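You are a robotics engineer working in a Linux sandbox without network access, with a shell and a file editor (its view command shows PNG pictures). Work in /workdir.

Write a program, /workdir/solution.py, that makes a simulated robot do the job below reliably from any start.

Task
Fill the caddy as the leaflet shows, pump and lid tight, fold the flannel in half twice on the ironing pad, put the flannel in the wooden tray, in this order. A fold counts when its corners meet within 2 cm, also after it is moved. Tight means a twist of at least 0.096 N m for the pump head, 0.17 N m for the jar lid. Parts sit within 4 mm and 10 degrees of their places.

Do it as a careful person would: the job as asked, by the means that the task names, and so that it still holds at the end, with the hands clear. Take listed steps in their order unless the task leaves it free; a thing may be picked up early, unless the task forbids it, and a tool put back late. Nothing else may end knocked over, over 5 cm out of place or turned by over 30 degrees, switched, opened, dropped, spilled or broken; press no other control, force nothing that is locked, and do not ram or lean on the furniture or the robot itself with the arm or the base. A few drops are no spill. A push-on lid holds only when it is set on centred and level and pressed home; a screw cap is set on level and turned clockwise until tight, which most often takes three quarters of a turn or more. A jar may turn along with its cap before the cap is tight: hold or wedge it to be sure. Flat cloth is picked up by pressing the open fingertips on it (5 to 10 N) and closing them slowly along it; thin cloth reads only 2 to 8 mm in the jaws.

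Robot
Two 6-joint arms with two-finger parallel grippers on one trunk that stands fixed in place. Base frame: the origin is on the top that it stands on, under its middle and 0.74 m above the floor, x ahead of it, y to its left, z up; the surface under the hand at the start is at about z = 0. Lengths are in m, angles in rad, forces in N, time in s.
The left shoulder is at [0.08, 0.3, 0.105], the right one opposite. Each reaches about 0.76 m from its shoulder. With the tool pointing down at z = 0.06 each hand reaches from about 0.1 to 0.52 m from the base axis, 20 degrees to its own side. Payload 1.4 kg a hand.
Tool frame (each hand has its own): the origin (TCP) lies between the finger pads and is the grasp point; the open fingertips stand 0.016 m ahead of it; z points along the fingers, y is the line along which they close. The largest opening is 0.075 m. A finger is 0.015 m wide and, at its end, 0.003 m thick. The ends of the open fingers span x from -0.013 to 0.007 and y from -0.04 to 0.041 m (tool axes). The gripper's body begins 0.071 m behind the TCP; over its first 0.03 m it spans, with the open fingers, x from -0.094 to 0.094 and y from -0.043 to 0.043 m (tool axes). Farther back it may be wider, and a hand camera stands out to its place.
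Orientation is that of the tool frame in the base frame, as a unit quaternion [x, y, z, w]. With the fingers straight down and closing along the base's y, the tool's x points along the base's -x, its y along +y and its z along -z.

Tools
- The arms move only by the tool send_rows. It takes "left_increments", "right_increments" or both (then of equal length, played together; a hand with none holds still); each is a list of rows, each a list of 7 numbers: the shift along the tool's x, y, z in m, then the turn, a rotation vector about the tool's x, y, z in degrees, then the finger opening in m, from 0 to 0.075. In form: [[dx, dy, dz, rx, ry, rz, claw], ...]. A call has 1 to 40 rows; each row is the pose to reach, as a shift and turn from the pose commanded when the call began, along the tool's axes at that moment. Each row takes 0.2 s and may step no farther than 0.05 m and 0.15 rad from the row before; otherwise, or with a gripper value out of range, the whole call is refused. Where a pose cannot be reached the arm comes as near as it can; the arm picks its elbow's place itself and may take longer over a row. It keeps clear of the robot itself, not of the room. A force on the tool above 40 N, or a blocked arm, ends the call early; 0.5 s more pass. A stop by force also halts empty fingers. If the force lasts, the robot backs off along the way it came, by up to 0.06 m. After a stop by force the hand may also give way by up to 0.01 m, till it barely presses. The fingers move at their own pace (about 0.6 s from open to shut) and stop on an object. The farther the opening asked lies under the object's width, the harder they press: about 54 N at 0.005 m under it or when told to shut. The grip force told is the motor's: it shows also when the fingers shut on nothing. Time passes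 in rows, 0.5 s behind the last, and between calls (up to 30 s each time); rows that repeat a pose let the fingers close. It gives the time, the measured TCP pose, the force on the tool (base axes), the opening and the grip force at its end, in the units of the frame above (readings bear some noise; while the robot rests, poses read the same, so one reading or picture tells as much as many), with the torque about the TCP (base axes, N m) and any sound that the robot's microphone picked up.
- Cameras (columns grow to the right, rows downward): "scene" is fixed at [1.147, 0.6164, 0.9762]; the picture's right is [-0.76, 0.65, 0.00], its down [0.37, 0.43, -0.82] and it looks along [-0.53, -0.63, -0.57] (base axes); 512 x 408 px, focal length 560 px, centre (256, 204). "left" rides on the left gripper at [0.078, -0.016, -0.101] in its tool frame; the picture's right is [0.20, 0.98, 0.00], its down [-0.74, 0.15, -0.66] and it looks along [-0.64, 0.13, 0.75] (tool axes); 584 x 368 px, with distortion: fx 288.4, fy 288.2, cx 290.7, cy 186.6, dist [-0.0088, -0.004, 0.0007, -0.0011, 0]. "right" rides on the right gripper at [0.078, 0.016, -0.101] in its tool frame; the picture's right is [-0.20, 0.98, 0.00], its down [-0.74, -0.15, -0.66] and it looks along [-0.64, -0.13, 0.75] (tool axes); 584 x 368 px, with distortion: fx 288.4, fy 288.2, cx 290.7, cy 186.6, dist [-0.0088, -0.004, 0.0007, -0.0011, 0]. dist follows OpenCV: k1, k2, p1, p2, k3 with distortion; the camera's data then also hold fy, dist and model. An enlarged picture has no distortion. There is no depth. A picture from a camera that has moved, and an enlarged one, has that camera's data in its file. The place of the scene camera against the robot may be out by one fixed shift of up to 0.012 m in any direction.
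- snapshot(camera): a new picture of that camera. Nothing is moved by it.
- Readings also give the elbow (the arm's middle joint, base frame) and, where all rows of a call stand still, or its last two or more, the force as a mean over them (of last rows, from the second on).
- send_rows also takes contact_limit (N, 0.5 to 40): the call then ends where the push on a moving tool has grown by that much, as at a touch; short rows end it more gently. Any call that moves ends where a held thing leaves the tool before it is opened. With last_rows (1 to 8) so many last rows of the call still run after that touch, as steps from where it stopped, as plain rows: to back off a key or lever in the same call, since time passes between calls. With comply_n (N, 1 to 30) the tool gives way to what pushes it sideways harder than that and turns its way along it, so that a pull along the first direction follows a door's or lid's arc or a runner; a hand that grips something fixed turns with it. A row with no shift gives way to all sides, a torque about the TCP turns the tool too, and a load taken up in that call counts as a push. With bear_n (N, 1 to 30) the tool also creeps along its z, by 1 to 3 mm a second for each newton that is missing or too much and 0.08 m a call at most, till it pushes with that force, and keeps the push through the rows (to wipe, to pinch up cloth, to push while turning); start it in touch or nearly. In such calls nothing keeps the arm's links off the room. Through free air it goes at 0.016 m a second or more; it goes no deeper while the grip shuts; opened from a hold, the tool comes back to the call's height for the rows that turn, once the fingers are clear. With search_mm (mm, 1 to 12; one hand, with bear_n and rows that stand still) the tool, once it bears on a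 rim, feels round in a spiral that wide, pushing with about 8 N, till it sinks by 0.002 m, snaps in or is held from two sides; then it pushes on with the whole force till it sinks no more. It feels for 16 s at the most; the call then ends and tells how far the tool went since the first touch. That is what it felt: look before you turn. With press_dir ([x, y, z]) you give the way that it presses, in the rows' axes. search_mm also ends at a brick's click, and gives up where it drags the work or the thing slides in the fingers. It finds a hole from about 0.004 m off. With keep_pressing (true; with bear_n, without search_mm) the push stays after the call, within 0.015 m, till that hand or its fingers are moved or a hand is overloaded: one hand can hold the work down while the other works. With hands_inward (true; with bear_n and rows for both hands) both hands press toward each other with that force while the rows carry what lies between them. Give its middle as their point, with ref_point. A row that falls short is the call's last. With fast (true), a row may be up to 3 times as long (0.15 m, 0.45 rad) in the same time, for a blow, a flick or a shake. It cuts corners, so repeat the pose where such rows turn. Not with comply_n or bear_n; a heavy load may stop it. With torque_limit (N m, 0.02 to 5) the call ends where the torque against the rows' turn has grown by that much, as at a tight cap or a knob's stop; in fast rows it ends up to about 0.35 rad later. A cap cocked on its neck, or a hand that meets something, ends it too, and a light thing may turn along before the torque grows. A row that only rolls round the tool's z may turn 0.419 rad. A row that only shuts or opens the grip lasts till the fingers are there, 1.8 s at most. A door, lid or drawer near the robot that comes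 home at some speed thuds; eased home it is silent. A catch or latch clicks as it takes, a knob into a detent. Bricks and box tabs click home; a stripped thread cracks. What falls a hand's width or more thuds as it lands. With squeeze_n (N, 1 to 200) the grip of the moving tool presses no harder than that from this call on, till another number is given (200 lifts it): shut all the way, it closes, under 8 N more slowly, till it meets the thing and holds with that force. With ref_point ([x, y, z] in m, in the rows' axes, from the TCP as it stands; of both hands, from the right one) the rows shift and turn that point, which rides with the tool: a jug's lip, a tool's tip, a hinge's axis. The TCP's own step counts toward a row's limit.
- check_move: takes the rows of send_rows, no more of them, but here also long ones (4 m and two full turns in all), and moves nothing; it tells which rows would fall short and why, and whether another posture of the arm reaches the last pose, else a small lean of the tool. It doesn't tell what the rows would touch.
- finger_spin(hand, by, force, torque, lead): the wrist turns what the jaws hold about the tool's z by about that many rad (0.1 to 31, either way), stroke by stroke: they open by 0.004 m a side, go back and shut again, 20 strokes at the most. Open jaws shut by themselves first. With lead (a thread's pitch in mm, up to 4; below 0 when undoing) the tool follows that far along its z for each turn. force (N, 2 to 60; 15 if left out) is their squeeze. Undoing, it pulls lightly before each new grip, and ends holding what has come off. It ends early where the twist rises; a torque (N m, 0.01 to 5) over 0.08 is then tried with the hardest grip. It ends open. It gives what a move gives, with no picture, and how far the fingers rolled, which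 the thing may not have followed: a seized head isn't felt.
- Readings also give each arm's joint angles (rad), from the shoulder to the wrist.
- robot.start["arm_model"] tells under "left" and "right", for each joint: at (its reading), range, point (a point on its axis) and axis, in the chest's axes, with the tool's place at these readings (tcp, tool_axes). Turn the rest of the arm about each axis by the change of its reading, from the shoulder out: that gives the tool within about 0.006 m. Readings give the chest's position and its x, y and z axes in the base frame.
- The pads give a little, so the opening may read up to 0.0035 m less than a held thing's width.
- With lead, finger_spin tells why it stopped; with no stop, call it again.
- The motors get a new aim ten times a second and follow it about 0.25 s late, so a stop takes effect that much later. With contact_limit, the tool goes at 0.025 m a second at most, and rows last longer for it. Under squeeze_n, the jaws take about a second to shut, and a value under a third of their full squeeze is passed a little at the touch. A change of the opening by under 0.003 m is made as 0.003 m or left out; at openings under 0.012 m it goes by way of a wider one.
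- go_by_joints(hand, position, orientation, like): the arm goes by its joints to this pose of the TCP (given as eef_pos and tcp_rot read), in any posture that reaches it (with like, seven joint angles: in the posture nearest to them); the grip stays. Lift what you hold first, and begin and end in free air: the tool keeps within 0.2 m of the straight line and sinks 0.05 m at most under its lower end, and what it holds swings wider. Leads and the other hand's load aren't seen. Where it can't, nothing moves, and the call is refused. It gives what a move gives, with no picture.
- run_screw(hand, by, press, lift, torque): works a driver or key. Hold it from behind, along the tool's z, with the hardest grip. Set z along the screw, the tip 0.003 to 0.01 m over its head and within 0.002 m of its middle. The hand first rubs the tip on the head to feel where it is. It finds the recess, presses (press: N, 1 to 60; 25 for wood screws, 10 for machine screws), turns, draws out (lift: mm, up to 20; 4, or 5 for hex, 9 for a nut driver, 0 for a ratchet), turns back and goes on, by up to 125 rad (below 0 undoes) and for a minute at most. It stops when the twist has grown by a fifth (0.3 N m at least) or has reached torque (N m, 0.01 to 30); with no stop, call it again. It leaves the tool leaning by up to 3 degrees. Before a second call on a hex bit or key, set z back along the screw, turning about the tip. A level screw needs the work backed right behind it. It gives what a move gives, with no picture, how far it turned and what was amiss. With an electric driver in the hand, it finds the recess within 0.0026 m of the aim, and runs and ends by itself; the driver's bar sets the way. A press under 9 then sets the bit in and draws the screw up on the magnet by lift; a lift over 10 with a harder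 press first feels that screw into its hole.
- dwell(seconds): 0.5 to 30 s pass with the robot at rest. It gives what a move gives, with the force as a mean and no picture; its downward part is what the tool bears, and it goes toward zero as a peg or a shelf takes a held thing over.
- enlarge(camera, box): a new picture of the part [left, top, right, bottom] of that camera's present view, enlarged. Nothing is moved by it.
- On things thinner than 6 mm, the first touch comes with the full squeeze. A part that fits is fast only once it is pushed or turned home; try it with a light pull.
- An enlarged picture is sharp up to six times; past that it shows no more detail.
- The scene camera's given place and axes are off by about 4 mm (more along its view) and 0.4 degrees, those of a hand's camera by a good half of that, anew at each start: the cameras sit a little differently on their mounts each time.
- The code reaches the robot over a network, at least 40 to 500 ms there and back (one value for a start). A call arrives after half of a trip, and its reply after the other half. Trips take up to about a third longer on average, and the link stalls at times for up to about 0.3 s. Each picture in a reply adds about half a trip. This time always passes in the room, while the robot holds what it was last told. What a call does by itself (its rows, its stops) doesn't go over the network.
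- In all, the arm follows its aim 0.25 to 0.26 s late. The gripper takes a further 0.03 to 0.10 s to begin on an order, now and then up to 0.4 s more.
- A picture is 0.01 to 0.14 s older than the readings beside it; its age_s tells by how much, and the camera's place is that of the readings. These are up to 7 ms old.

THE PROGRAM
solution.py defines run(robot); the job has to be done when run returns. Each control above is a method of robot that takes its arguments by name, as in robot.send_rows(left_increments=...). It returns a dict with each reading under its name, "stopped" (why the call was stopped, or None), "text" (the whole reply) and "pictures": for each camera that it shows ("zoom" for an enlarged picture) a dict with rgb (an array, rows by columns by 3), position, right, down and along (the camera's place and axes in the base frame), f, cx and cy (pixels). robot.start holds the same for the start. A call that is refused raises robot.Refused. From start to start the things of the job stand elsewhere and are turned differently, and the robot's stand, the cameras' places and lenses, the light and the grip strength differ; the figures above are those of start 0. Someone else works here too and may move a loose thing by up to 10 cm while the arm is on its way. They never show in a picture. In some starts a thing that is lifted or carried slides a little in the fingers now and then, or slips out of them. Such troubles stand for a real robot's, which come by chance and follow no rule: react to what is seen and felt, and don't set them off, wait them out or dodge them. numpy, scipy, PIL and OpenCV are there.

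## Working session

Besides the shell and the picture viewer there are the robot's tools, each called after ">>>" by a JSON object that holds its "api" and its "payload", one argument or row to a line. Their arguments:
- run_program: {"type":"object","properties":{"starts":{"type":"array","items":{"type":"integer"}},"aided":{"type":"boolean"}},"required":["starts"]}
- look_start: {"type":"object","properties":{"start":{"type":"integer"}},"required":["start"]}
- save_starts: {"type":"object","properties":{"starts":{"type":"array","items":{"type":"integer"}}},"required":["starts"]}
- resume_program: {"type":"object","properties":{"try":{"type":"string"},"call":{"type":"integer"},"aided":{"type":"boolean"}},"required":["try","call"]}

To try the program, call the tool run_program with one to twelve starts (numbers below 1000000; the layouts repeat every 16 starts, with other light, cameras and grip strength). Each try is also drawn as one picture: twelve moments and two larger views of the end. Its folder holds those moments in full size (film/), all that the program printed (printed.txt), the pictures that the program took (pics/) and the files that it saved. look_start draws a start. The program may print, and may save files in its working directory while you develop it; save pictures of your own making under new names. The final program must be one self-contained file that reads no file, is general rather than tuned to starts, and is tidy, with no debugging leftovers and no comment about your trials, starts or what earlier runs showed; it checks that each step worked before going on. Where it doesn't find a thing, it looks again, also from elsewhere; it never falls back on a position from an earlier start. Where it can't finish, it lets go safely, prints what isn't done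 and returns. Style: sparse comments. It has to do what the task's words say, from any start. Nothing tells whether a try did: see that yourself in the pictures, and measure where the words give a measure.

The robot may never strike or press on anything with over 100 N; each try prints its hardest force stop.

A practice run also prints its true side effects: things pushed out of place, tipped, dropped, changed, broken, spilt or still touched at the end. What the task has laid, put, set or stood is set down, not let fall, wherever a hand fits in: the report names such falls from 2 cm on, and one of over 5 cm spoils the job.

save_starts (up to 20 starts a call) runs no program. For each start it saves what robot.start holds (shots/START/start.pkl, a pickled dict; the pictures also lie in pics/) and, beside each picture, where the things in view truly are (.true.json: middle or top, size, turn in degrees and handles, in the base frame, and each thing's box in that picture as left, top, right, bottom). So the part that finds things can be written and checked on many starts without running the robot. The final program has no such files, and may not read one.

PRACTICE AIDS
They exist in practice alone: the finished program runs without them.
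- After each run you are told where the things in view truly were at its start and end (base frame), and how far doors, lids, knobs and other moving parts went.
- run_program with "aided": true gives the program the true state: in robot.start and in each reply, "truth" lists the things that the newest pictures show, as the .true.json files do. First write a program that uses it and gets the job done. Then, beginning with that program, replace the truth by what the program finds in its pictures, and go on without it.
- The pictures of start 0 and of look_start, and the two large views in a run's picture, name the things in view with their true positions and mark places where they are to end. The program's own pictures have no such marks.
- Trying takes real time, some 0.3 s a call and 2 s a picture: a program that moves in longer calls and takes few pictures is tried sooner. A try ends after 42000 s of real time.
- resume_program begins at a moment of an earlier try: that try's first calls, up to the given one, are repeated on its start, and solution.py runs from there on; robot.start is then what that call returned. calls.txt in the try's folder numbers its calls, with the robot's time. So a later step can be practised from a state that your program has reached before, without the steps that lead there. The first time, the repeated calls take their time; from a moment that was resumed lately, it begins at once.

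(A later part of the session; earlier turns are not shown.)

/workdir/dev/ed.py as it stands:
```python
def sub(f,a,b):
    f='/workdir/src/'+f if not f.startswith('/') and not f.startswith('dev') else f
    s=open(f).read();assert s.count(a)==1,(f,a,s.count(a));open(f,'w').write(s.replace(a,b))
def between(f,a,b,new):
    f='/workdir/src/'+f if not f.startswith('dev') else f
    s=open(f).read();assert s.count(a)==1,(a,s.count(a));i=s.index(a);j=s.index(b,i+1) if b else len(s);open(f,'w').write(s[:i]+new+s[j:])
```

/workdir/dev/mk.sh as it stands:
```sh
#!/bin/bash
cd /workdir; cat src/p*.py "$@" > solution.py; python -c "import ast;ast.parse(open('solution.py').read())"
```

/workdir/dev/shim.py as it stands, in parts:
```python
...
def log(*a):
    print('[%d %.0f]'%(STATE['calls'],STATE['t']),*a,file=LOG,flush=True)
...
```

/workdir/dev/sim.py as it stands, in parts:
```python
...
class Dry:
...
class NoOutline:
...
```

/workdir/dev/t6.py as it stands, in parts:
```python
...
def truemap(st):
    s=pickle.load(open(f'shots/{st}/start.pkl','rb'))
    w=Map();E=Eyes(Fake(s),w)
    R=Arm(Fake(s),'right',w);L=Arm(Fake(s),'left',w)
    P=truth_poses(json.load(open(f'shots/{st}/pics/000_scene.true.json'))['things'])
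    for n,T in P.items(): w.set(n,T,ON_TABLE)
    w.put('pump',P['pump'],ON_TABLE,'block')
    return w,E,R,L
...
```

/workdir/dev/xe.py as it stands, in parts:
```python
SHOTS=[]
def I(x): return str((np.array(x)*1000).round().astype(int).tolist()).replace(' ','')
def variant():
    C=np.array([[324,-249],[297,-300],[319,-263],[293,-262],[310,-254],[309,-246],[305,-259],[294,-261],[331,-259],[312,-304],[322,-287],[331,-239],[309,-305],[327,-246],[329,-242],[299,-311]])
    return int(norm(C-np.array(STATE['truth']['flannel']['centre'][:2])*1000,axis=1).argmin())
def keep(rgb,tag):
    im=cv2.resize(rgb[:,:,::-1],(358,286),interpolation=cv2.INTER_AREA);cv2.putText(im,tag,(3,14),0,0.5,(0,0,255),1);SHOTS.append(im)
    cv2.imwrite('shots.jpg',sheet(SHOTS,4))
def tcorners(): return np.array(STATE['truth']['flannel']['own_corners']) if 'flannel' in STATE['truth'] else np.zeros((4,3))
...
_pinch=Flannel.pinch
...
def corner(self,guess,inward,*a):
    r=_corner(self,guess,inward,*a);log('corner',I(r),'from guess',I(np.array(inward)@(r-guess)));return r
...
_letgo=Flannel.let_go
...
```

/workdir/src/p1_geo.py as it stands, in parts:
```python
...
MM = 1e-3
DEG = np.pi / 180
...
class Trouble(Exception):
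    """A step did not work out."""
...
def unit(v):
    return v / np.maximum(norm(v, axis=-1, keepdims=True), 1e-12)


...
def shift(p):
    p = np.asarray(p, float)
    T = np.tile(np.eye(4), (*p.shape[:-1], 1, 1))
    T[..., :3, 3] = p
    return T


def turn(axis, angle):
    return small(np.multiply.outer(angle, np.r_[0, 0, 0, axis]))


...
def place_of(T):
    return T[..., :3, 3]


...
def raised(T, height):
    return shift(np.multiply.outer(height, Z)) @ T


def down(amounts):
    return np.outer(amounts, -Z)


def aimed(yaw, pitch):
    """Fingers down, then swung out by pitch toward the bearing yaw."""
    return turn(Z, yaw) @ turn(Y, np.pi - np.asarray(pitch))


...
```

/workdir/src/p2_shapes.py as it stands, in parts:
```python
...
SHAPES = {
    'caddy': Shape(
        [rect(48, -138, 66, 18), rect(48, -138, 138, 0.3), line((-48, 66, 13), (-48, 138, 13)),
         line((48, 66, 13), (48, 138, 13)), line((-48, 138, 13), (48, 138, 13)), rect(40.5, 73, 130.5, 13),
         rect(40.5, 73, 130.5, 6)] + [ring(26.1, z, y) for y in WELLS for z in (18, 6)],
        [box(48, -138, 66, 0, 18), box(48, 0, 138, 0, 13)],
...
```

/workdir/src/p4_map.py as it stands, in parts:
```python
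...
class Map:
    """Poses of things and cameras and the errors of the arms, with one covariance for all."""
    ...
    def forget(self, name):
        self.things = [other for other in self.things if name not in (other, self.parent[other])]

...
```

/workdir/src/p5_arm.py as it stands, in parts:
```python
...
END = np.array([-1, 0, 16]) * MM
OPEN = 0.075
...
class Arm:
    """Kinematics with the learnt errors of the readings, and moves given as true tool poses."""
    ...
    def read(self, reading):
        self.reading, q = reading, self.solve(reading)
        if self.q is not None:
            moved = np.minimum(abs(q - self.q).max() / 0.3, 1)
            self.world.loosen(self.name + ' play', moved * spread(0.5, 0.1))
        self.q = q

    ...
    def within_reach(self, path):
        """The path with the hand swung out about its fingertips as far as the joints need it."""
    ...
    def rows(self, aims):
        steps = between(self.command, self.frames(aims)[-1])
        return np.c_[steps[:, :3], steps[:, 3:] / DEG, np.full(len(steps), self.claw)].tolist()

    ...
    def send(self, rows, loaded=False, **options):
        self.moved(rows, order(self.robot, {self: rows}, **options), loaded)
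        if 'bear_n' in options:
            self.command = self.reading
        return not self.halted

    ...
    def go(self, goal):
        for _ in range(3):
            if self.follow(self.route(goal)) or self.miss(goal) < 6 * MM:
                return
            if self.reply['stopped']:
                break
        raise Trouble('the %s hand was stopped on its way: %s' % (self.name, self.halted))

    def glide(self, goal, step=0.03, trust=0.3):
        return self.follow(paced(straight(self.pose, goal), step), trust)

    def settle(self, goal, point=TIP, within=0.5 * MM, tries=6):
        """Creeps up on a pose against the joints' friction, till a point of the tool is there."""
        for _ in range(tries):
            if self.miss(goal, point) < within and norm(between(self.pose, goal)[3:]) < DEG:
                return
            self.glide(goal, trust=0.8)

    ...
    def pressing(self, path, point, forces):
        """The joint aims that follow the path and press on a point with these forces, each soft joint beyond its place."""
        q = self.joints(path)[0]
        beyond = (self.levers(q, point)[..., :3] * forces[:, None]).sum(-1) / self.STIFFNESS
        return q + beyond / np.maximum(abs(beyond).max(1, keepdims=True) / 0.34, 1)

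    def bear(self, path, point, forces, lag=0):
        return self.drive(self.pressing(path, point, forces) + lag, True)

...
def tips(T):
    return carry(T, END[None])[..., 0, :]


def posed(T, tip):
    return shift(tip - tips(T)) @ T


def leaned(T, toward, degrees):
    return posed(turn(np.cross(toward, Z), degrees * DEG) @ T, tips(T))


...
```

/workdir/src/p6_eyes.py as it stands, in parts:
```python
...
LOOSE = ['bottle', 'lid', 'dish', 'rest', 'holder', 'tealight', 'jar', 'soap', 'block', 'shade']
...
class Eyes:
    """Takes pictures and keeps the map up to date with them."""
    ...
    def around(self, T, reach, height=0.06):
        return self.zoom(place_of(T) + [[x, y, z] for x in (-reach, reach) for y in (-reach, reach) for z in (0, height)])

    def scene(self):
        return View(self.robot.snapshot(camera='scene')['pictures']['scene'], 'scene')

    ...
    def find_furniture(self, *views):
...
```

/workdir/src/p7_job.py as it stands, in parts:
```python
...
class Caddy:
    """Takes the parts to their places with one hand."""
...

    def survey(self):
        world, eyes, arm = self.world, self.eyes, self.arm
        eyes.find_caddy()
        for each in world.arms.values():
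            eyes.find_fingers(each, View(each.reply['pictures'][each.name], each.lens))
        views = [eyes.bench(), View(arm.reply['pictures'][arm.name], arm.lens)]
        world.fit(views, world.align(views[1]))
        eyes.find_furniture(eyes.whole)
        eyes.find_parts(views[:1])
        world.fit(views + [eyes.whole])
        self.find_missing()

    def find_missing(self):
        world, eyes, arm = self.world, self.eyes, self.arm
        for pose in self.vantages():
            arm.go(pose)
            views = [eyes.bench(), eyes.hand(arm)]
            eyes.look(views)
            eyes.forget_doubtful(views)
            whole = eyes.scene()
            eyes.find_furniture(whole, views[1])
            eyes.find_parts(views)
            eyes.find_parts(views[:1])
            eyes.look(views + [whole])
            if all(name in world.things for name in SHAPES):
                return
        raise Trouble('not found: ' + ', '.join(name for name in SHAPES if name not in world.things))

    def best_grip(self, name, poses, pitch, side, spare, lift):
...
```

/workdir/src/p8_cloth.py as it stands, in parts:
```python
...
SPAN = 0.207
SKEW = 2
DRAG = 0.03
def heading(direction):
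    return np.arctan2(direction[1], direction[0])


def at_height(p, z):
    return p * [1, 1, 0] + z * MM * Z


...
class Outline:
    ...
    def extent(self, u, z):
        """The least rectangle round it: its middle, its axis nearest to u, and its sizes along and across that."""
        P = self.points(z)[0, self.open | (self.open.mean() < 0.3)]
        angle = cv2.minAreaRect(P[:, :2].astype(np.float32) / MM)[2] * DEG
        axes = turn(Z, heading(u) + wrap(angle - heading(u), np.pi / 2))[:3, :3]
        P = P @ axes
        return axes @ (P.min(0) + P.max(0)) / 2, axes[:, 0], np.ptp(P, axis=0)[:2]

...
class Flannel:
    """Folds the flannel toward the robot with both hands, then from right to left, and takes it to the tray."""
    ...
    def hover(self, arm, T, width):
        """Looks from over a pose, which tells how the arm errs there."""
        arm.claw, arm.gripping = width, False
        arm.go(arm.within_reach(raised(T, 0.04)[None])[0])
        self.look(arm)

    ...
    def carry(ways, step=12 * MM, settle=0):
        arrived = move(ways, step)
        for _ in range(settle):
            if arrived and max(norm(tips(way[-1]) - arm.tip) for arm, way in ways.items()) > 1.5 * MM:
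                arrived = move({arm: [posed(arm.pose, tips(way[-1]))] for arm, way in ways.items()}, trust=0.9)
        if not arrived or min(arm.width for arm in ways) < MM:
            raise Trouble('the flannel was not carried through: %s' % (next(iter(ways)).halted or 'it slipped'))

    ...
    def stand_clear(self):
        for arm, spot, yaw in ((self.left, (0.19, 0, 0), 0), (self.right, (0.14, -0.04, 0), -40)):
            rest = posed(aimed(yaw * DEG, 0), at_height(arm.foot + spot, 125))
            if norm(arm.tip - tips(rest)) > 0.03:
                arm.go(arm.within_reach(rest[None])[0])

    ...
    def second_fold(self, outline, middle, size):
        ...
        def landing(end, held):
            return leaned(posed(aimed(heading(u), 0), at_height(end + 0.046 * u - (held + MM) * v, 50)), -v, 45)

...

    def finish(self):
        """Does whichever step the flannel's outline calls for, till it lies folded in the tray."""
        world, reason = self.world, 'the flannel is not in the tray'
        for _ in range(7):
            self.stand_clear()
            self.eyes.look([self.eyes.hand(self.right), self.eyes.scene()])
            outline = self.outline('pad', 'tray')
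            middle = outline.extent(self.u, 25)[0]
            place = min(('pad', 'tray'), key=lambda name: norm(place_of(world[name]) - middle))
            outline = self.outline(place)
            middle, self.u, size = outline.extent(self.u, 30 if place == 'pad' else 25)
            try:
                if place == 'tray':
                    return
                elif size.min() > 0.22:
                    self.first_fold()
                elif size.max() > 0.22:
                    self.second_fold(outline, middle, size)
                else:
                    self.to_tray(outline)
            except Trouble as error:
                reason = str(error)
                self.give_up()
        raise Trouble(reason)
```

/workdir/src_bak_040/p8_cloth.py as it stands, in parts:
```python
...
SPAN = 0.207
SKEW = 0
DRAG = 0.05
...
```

View /tmp/a.jpg

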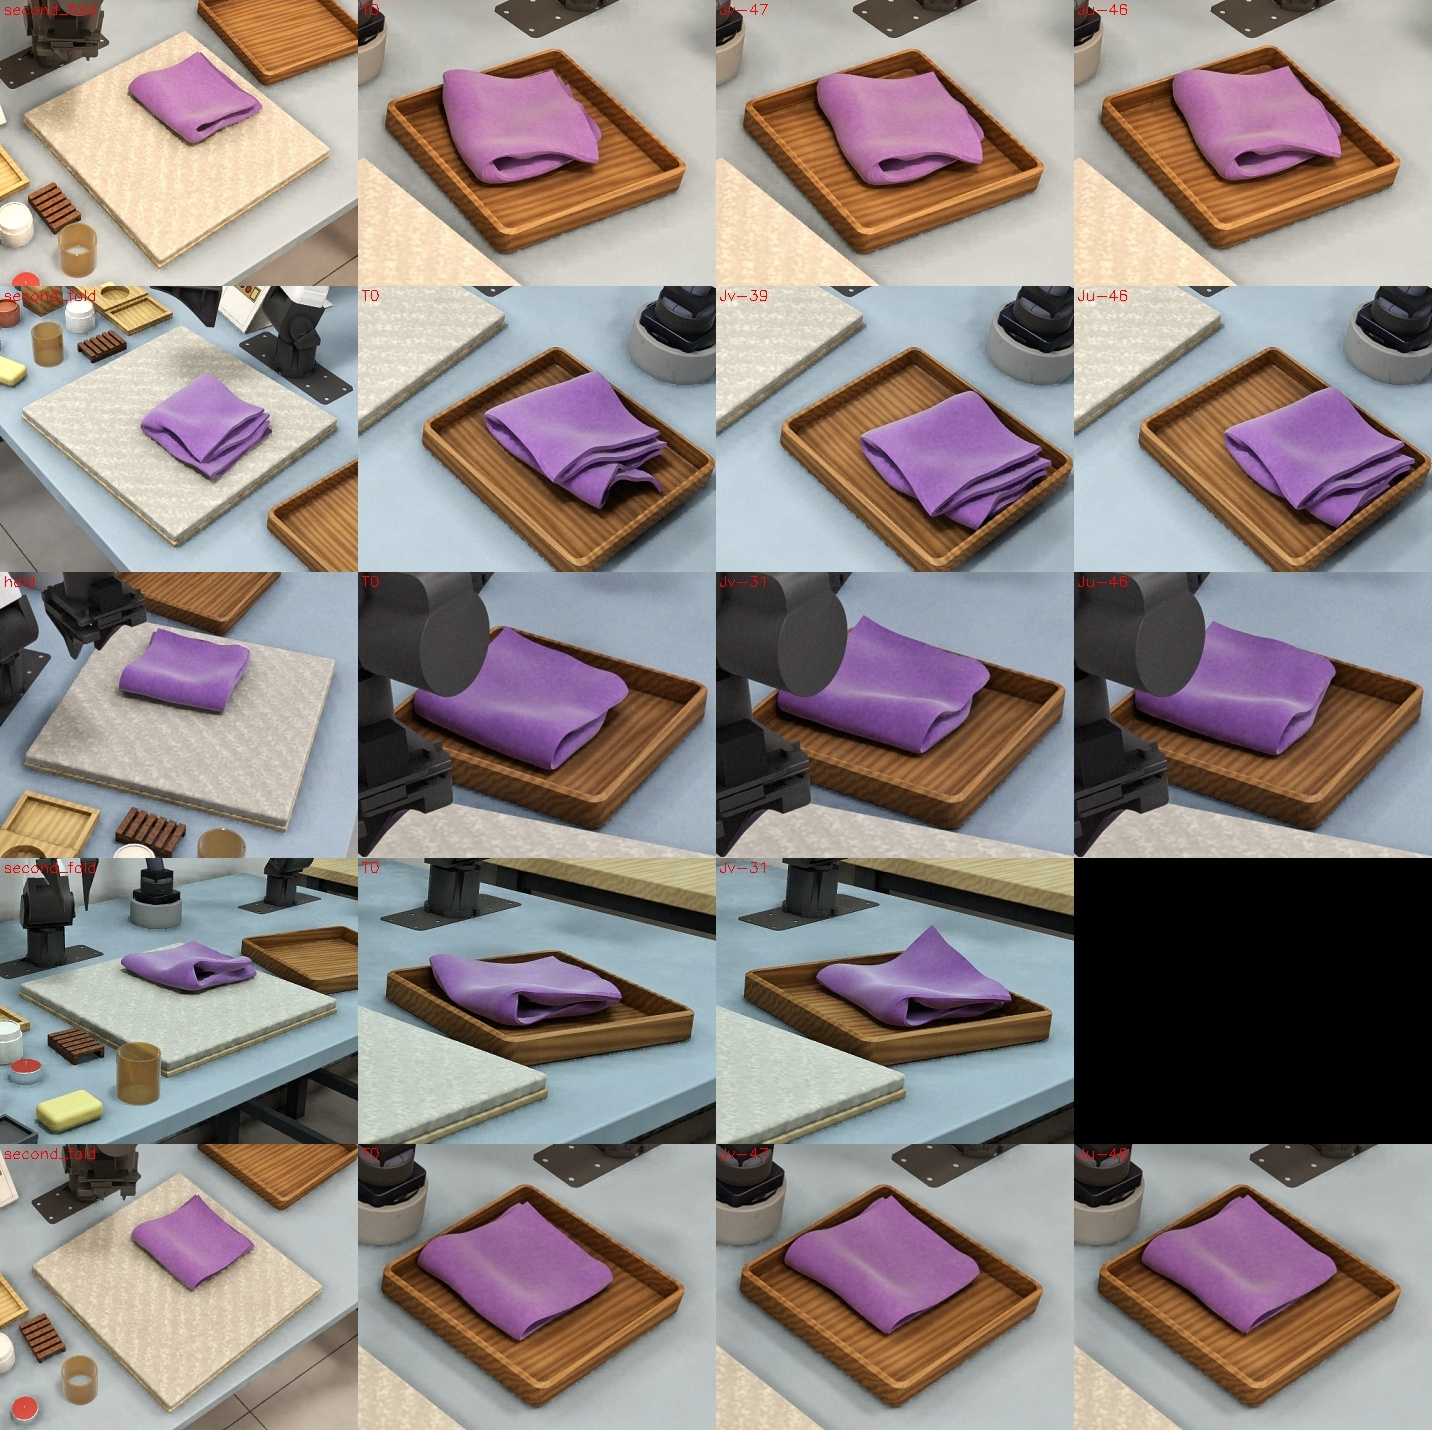

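```bash
cd /workdir; cat > /tmp/e7.py <<'E'
exec(open('/workdir/dev/ed.py').read())
C='p8_cloth.py'
sub(C,'SKEW = 2','SKEW = 0')
sub(C,'(held + MM) * v','(held + 2 * MM) * v')
sub('p7_job.py','''            if all(name in world.things for name in SHAPES):
                return
        raise Trouble('not found: ' + ', '.join(name for name in SHAPES if name not in world.things))
''','''            if all(name in world.things for name in LOOSE):
                return
        raise Trouble('not found: ' + ', '.join(name for name in LOOSE if name not in world.things))
''')
sub(C,'''    def finish(self):''','''    def survey(self):
        """Finds what an arm has hidden so far, with the left arm swung out of the way if need be."""
        for bearing in (None, 60, -10, 90):
            if bearing is not None:
                self.left.go(posed(aimed(bearing * DEG, 0), at_height(self.left.foot + 0.22 * turn(Z, bearing * DEG)[:3, 0], 150)))
            if not self.missing():
                return
            self.eyes.find_furniture(self.eyes.scene())
            if not self.missing():
                return
        raise Trouble('not found: ' + ', '.join(self.missing()))

    def missing(self):
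        return [name for name in ('flannel', 'pad', 'tray') if name not in self.world.things]

    def finish(self):''')
sub(C,'''        for _ in range(7):
            self.stand_clear()''','''        self.stand_clear()
        self.survey()
        for _ in range(7):
            self.stand_clear()''')
E
python /tmp/e7.py
cat > dev/xf.py <<'E'

def offs(F):
    c=tcorners();B=np.array(F.axes);return np.array([B@(c[i]-c.mean(0))*[1,-1] for i in(2,1,0,3)])
def scoop2(arm,T,width,inner,more,push):
    claws=np.r_[np.arange(width-6*MM,13*MM,-6*MM),0,0,0];w=np.maximum(claws,11*MM);l0=np.arcsin(abs(T[2,1]))
    ls=l0+more*DEG*(width-w)/(width-11*MM)
    path=np.array([shift((width*np.cos(l0)-wi*np.cos(l))/2*inner-(width*np.sin(l0)-wi*np.sin(l))/2*Z)@leaned(T,inner,(l-l0)/DEG) for wi,l in zip(w,ls)])
    arm.glide(raised(T,8*MM),8*MM);arm.settle(raised(T,6*MM),END,MM,2)
    arm.bear(raised(T,np.array([3,0,0,0,0])*MM),tips(T),down((0,2,4,6,7)))
    arm.claw,arm.gripping=0,True
    aims=arm.pressing(path,tips(path)[:,None],down([7]*len(path))+np.outer(np.minimum(np.arange(1,len(path)+1)/2,1),push*inner))
    for _ in range(5):
        rest=claws<=max(arm.width-3*MM,0)
        if arm.send(np.c_[np.array(arm.rows(aims[rest]))[:,:6],claws[rest]].tolist(),True,squeeze_n=40): break
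    arm.bear(np.array([arm.pose]*3),arm.tip,down((4,1,0)))
def trial(F,kind,outline):
    arm,(u,v)=F.left,F.axes;before=offs(F)
    end=outline.corner(outline.extent(u,39)[0]-0.072*(u-v),(u,-v),(40,40),45)
    d,p,lean=dict(B=(-v,0.04*u-0.029*v,18),C=(-v,0.04*u-0.027*v,25),D=(-v,0.04*u-0.029*v,14),E=(unit(u-v),0.036*unit(u-v),22),F=(-v,0.04*u-0.017*v,45),G=(-v,0.11*u-0.027*v,25))[kind]
    T=leaned(posed(aimed(heading(d)+np.pi/2,0),at_height(end+p,23+37.5*np.sin(lean*DEG))),d,lean)
    F.hover(arm,T,OPEN)
    if kind in'BEG': _pinch(F,arm,T,OPEN,d,8,3)
    else: scoop2(arm,T,OPEN,d,dict(C=0,D=18,F=0)[kind],dict(C=4,D=3,F=4)[kind])
    nip=(arm.tip-tips(T))@d*1000;w=arm.width*1000;p0=arm.tip+(np.array([.24,-.215,0])-arm.tip if kind!='G' else 0*Z)*[0,1,0]
    F.carry({arm:[shift(0.03*Z-0.015*d)@arm.pose]});arm.command=arm.reading
    key=lambda a,z,l:leaned(posed(aimed(heading(d)+np.pi/2,0),at_height(p0-a*MM*d,z)),d,l)
    F.carry({arm:[posed(leaned(arm.pose,d,12),at_height(arm.tip+0.03*d,150)),key(-80,180,35)]},18*MM)
    keep(F.eyes.around(F.world['pad'],.15,.15).rgb,kind+' hang')
    F.carry({arm:[key(*k) for k in((-80,137,35),(-45,97,35),(-13,62,27),(0,39,20))]},11*MM)
    _letgo([arm],0.04,0.05);F.stand_clear();STATE['stage']=kind
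    outline=F.outline('pad');middle,F.u,size=outline.extent(F.u,30);c=tcorners();spread_=1000*norm(c[:,None,:2]-c[:,:2],axis=-1).max()
    log('@ TRY',kind,'n%.0f w%.1f'%(nip,w),I(offs(F)-before),'**%.0f**'%spread_)
    return outline,spread_
def experiment(robot):
    world=Map();eyes=Eyes(robot,world);R,L=Arm(robot,'right',world),Arm(robot,'left',world);V=variant();STATE['cap']=330
    log('@ V',V);STATE['stage']='flat'
    Caddy(world,eyes,R).survey();F=Flannel(world,eyes,R,L)
    def trials(outline):
        SHOTS[:]=SHOTS[-1:]
        for k in range(4):
            outline,s=trial(F,('BCDEFG' if V<6 else 'BFDGCE')[(V+k)%6],outline)
            if s>45: break
        raise SystemError('done')
    F.to_tray=trials
    with suppress(SystemError): F.finish()
E
dev/mk.sh dev/devutil.py dev/shim.py dev/xe.py dev/xf.py; python - <<'E'
exec(open('/workdir/dev/sim.py').read().split("for st in eval")[0])
STATE={};log=print;I=lambda x:'';keep=lambda *a:0;tcorners=lambda:np.zeros((4,3));_pinch=Flannel.pinch;_letgo=Flannel.let_go
exec(open('/workdir/dev/xf.py').read())
for st in (9,13):
    w,E,R,L=truemap(st);rb=Dry(w);R.robot=L.robot=rb;w.forget('flannel');F=Flannel(w,E,R,L);F.look=lambda a:None;F.outline=lambda *a:NoOutline();E.around=lambda *a:type('a',(),dict(rgb=0))
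    m=place_of(w['pad'])+[-.02,.05,0];NoOutline.extent=lambda s,*a:[m,X,0];rb.where='c';F.stand_clear()
    for k in 'BCDEFG': rb.where=k;trial(F,k,NoOutline())
E
```

```text
    left B room -0.12 gap -150 [ 0.262  -0.247   0.0596] ('50 hand piece7', array([-62.,  70.,   0.,  94.,   9., -63.]))
    left B room 0.23 gap -5 [ 0.2526 -0.2834  0.1956] ('31 hand piece7', array([-62.,  55.,  20.,  84.,  10., -64.]))
    left B room 0.27 gap -2 [ 0.2512 -0.2111  0.0569] ('29 hand piece7', array([-64.,  53.,  22.,  64.,  17., -69.]))
@ TRY B n17 w8.0  **0**
    left C room 0.25 gap 1 [ 0.2632 -0.2834  0.1955] ('37 hand piece7', array([-62.,  50.,  21.,  62.,  18., -69.]))
@ TRY C n29 w8.0  **0**
    left D room -0.12 gap -150 [ 0.2577 -0.2017  0.0552] ('54 hand piece7', array([-62.,  69.,   0.,  98.,   8., -63.]))
    left D room -0.12 gap -150 [ 0.258  -0.2023  0.0535] ('54 hand piece7', array([-62.,  70.,   0.,  97.,   8., -63.]))
    left D room -0.12 gap -150 [ 0.258  -0.2023  0.0535] ('54 hand piece7', array([-62.,  70.,   0.,  97.,   8., -63.]))
    left D room -0.12 gap -150 [ 0.2588 -0.204   0.0483] ('54 hand piece7', array([-62.,  70.,   0.,  97.,   8., -63.]))
    left D room -0.12 gap -150 [ 0.262  -0.2374  0.0429] ('52 hand piece7', array([-62.,  70.,   0.,  95.,   8., -63.]))
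    left D room 0.25 gap 1 [ 0.2632 -0.2834  0.1955] ('37 hand piece7', array([-62.,  50.,  21.,  62.,  18., -69.]))
@ TRY D n32 w8.0  **0**
    left E room 0.11 gap -3 [ 0.2439 -0.2062  0.0942] ('13 hand piece7', array([ -68.,   38.,   51.,   70.,   -7., -112.]))
    left E room 0.11 gap -1 [ 0.2433 -0.2066  0.0612] ('15 hand piece7', array([ -68.,   39.,   58.,   63.,   -7., -112.]))
    left E room 0.12 gap 2 [ 0.2706 -0.2338  0.0612] ('18 hand piece0', array([ -67.,   42.,   53.,   65.,   -7., -111.]))
    left E room 0.13 gap -6 [ 0.3264 -0.2646  0.1955] ('10 hand piece9', array([ -67.,   44.,   39.,   73.,   -8., -111.]))
    left E room 0.15 gap -17 [ 0.2708 -0.2135  0.0564] ('-1 hand piece2', array([ -65.,   45.,   47.,   68.,   -6., -109.]))
    left E room 0.14 gap 3 [ 0.2601 -0.2003  0.1431] ('19 hand piece7', array([ -66.,   44.,   30.,   87.,   -6., -110.]))
@ TRY E n38 w8.0  **0**
    left F room 0.25 gap 1 [ 0.2632 -0.2834  0.1955] ('37 hand piece7', array([-62.,  50.,  21.,  62.,  18., -69.]))
@ TRY F n23 w8.0  **0**
    left G room -0.12 gap -150 [ 0.3302 -0.2019  0.0613] ('78 hand piece1', array([-54.,  70.,   0.,  89.,  15., -57.]))
    left G room -0.12 gap -150 [ 0.3304 -0.2021  0.0604] ('78 hand piece2', array([-54.,  70.,   0.,  88.,  15., -57.]))
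    left G room -0.12 gap -150 [ 0.3304 -0.2021  0.0604] ('78 hand piece2', array([-54.,  70.,   0.,  88.,  15., -57.]))
    left G room -0.12 gap -150 [ 0.3304 -0.2021  0.0604] ('78 hand piece2', array([-54.,  70.,   0.,  88.,  15., -57.]))
    left G room -0.12 gap -150 [ 0.3304 -0.2406  0.0604] ('70 hand piece2', array([-54.,  71.,   0.,  88.,  15., -57.]))
@ TRY G n13 w8.0  **0**
@ TRY B n38 w8.0  **0**
@ TRY C n29 w8.0  **0**
@ TRY D n32 w8.0  **0**
    left E room 0.18 gap -18 [ 0.2859 -0.2135  0.0563] ('-2 hand piece2', array([ -64.,   47.,   43.,   70.,   -5., -108.]))
    left E room 0.18 gap 4 [ 0.2859 -0.2135  0.0563] ('20 hand piece0', array([ -64.,   47.,   43.,   70.,   -5., -108.]))
    left E room 0.17 gap 3 [ 0.2751 -0.2003  0.143 ] ('19 hand piece2', array([ -64.,   46.,   25.,   89.,   -5., -108.]))
@ TRY E n38 w8.0  **0**
@ TRY F n23 w8.0  **0**
    left G room 0.04 gap 22 [ 0.3474 -0.185   0.0607] ('118 hand piece1', array([-51.,  66.,   9.,  85.,  16., -54.]))
@ TRY G n38 w8.0  **0**
```

```bash
cd /workdir; python - <<'E'
exec(open('/workdir/dev/ed.py').read())
sub('dev/xf.py',"    F.hover(arm,T,OPEN)\n","    T=arm.within_reach(T[None])[0];T=posed(T,at_height(tips(T),23+37.5*abs(T[2,1])));lean=np.degrees(np.arcsin(abs(T[2,1])))\n    F.hover(arm,T,OPEN)\n")
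sub('dev/xf.py',"p0=arm.tip+(np.array([.24,-.215,0])-arm.tip if kind!='G' else 0*Z)*[0,1,0]","p0=arm.tip+(place_of(F.world['pad'])+0.085*Y-arm.tip)*[0,1,0]")
sub('dev/xf.py',"'n%.0f w%.1f'%(nip,w)","'l%.0f n%.0f w%.1f'%(lean,nip,w)")
sub('dev/xf.py',"        SHOTS[:]=SHOTS[-1:]\n","        SHOTS[:]=SHOTS[-1:];R.go(posed(aimed(-70*DEG,0),at_height(R.foot+(0.08,-0.15,0),170)));F.stand_clear=lambda:L.go(posed(aimed(0,0),at_height(L.foot+(0.22,-0.12,0),125)))\n")
E
dev/mk.sh dev/devutil.py dev/shim.py dev/xe.py dev/xf.py
```

```text
(no output)
```

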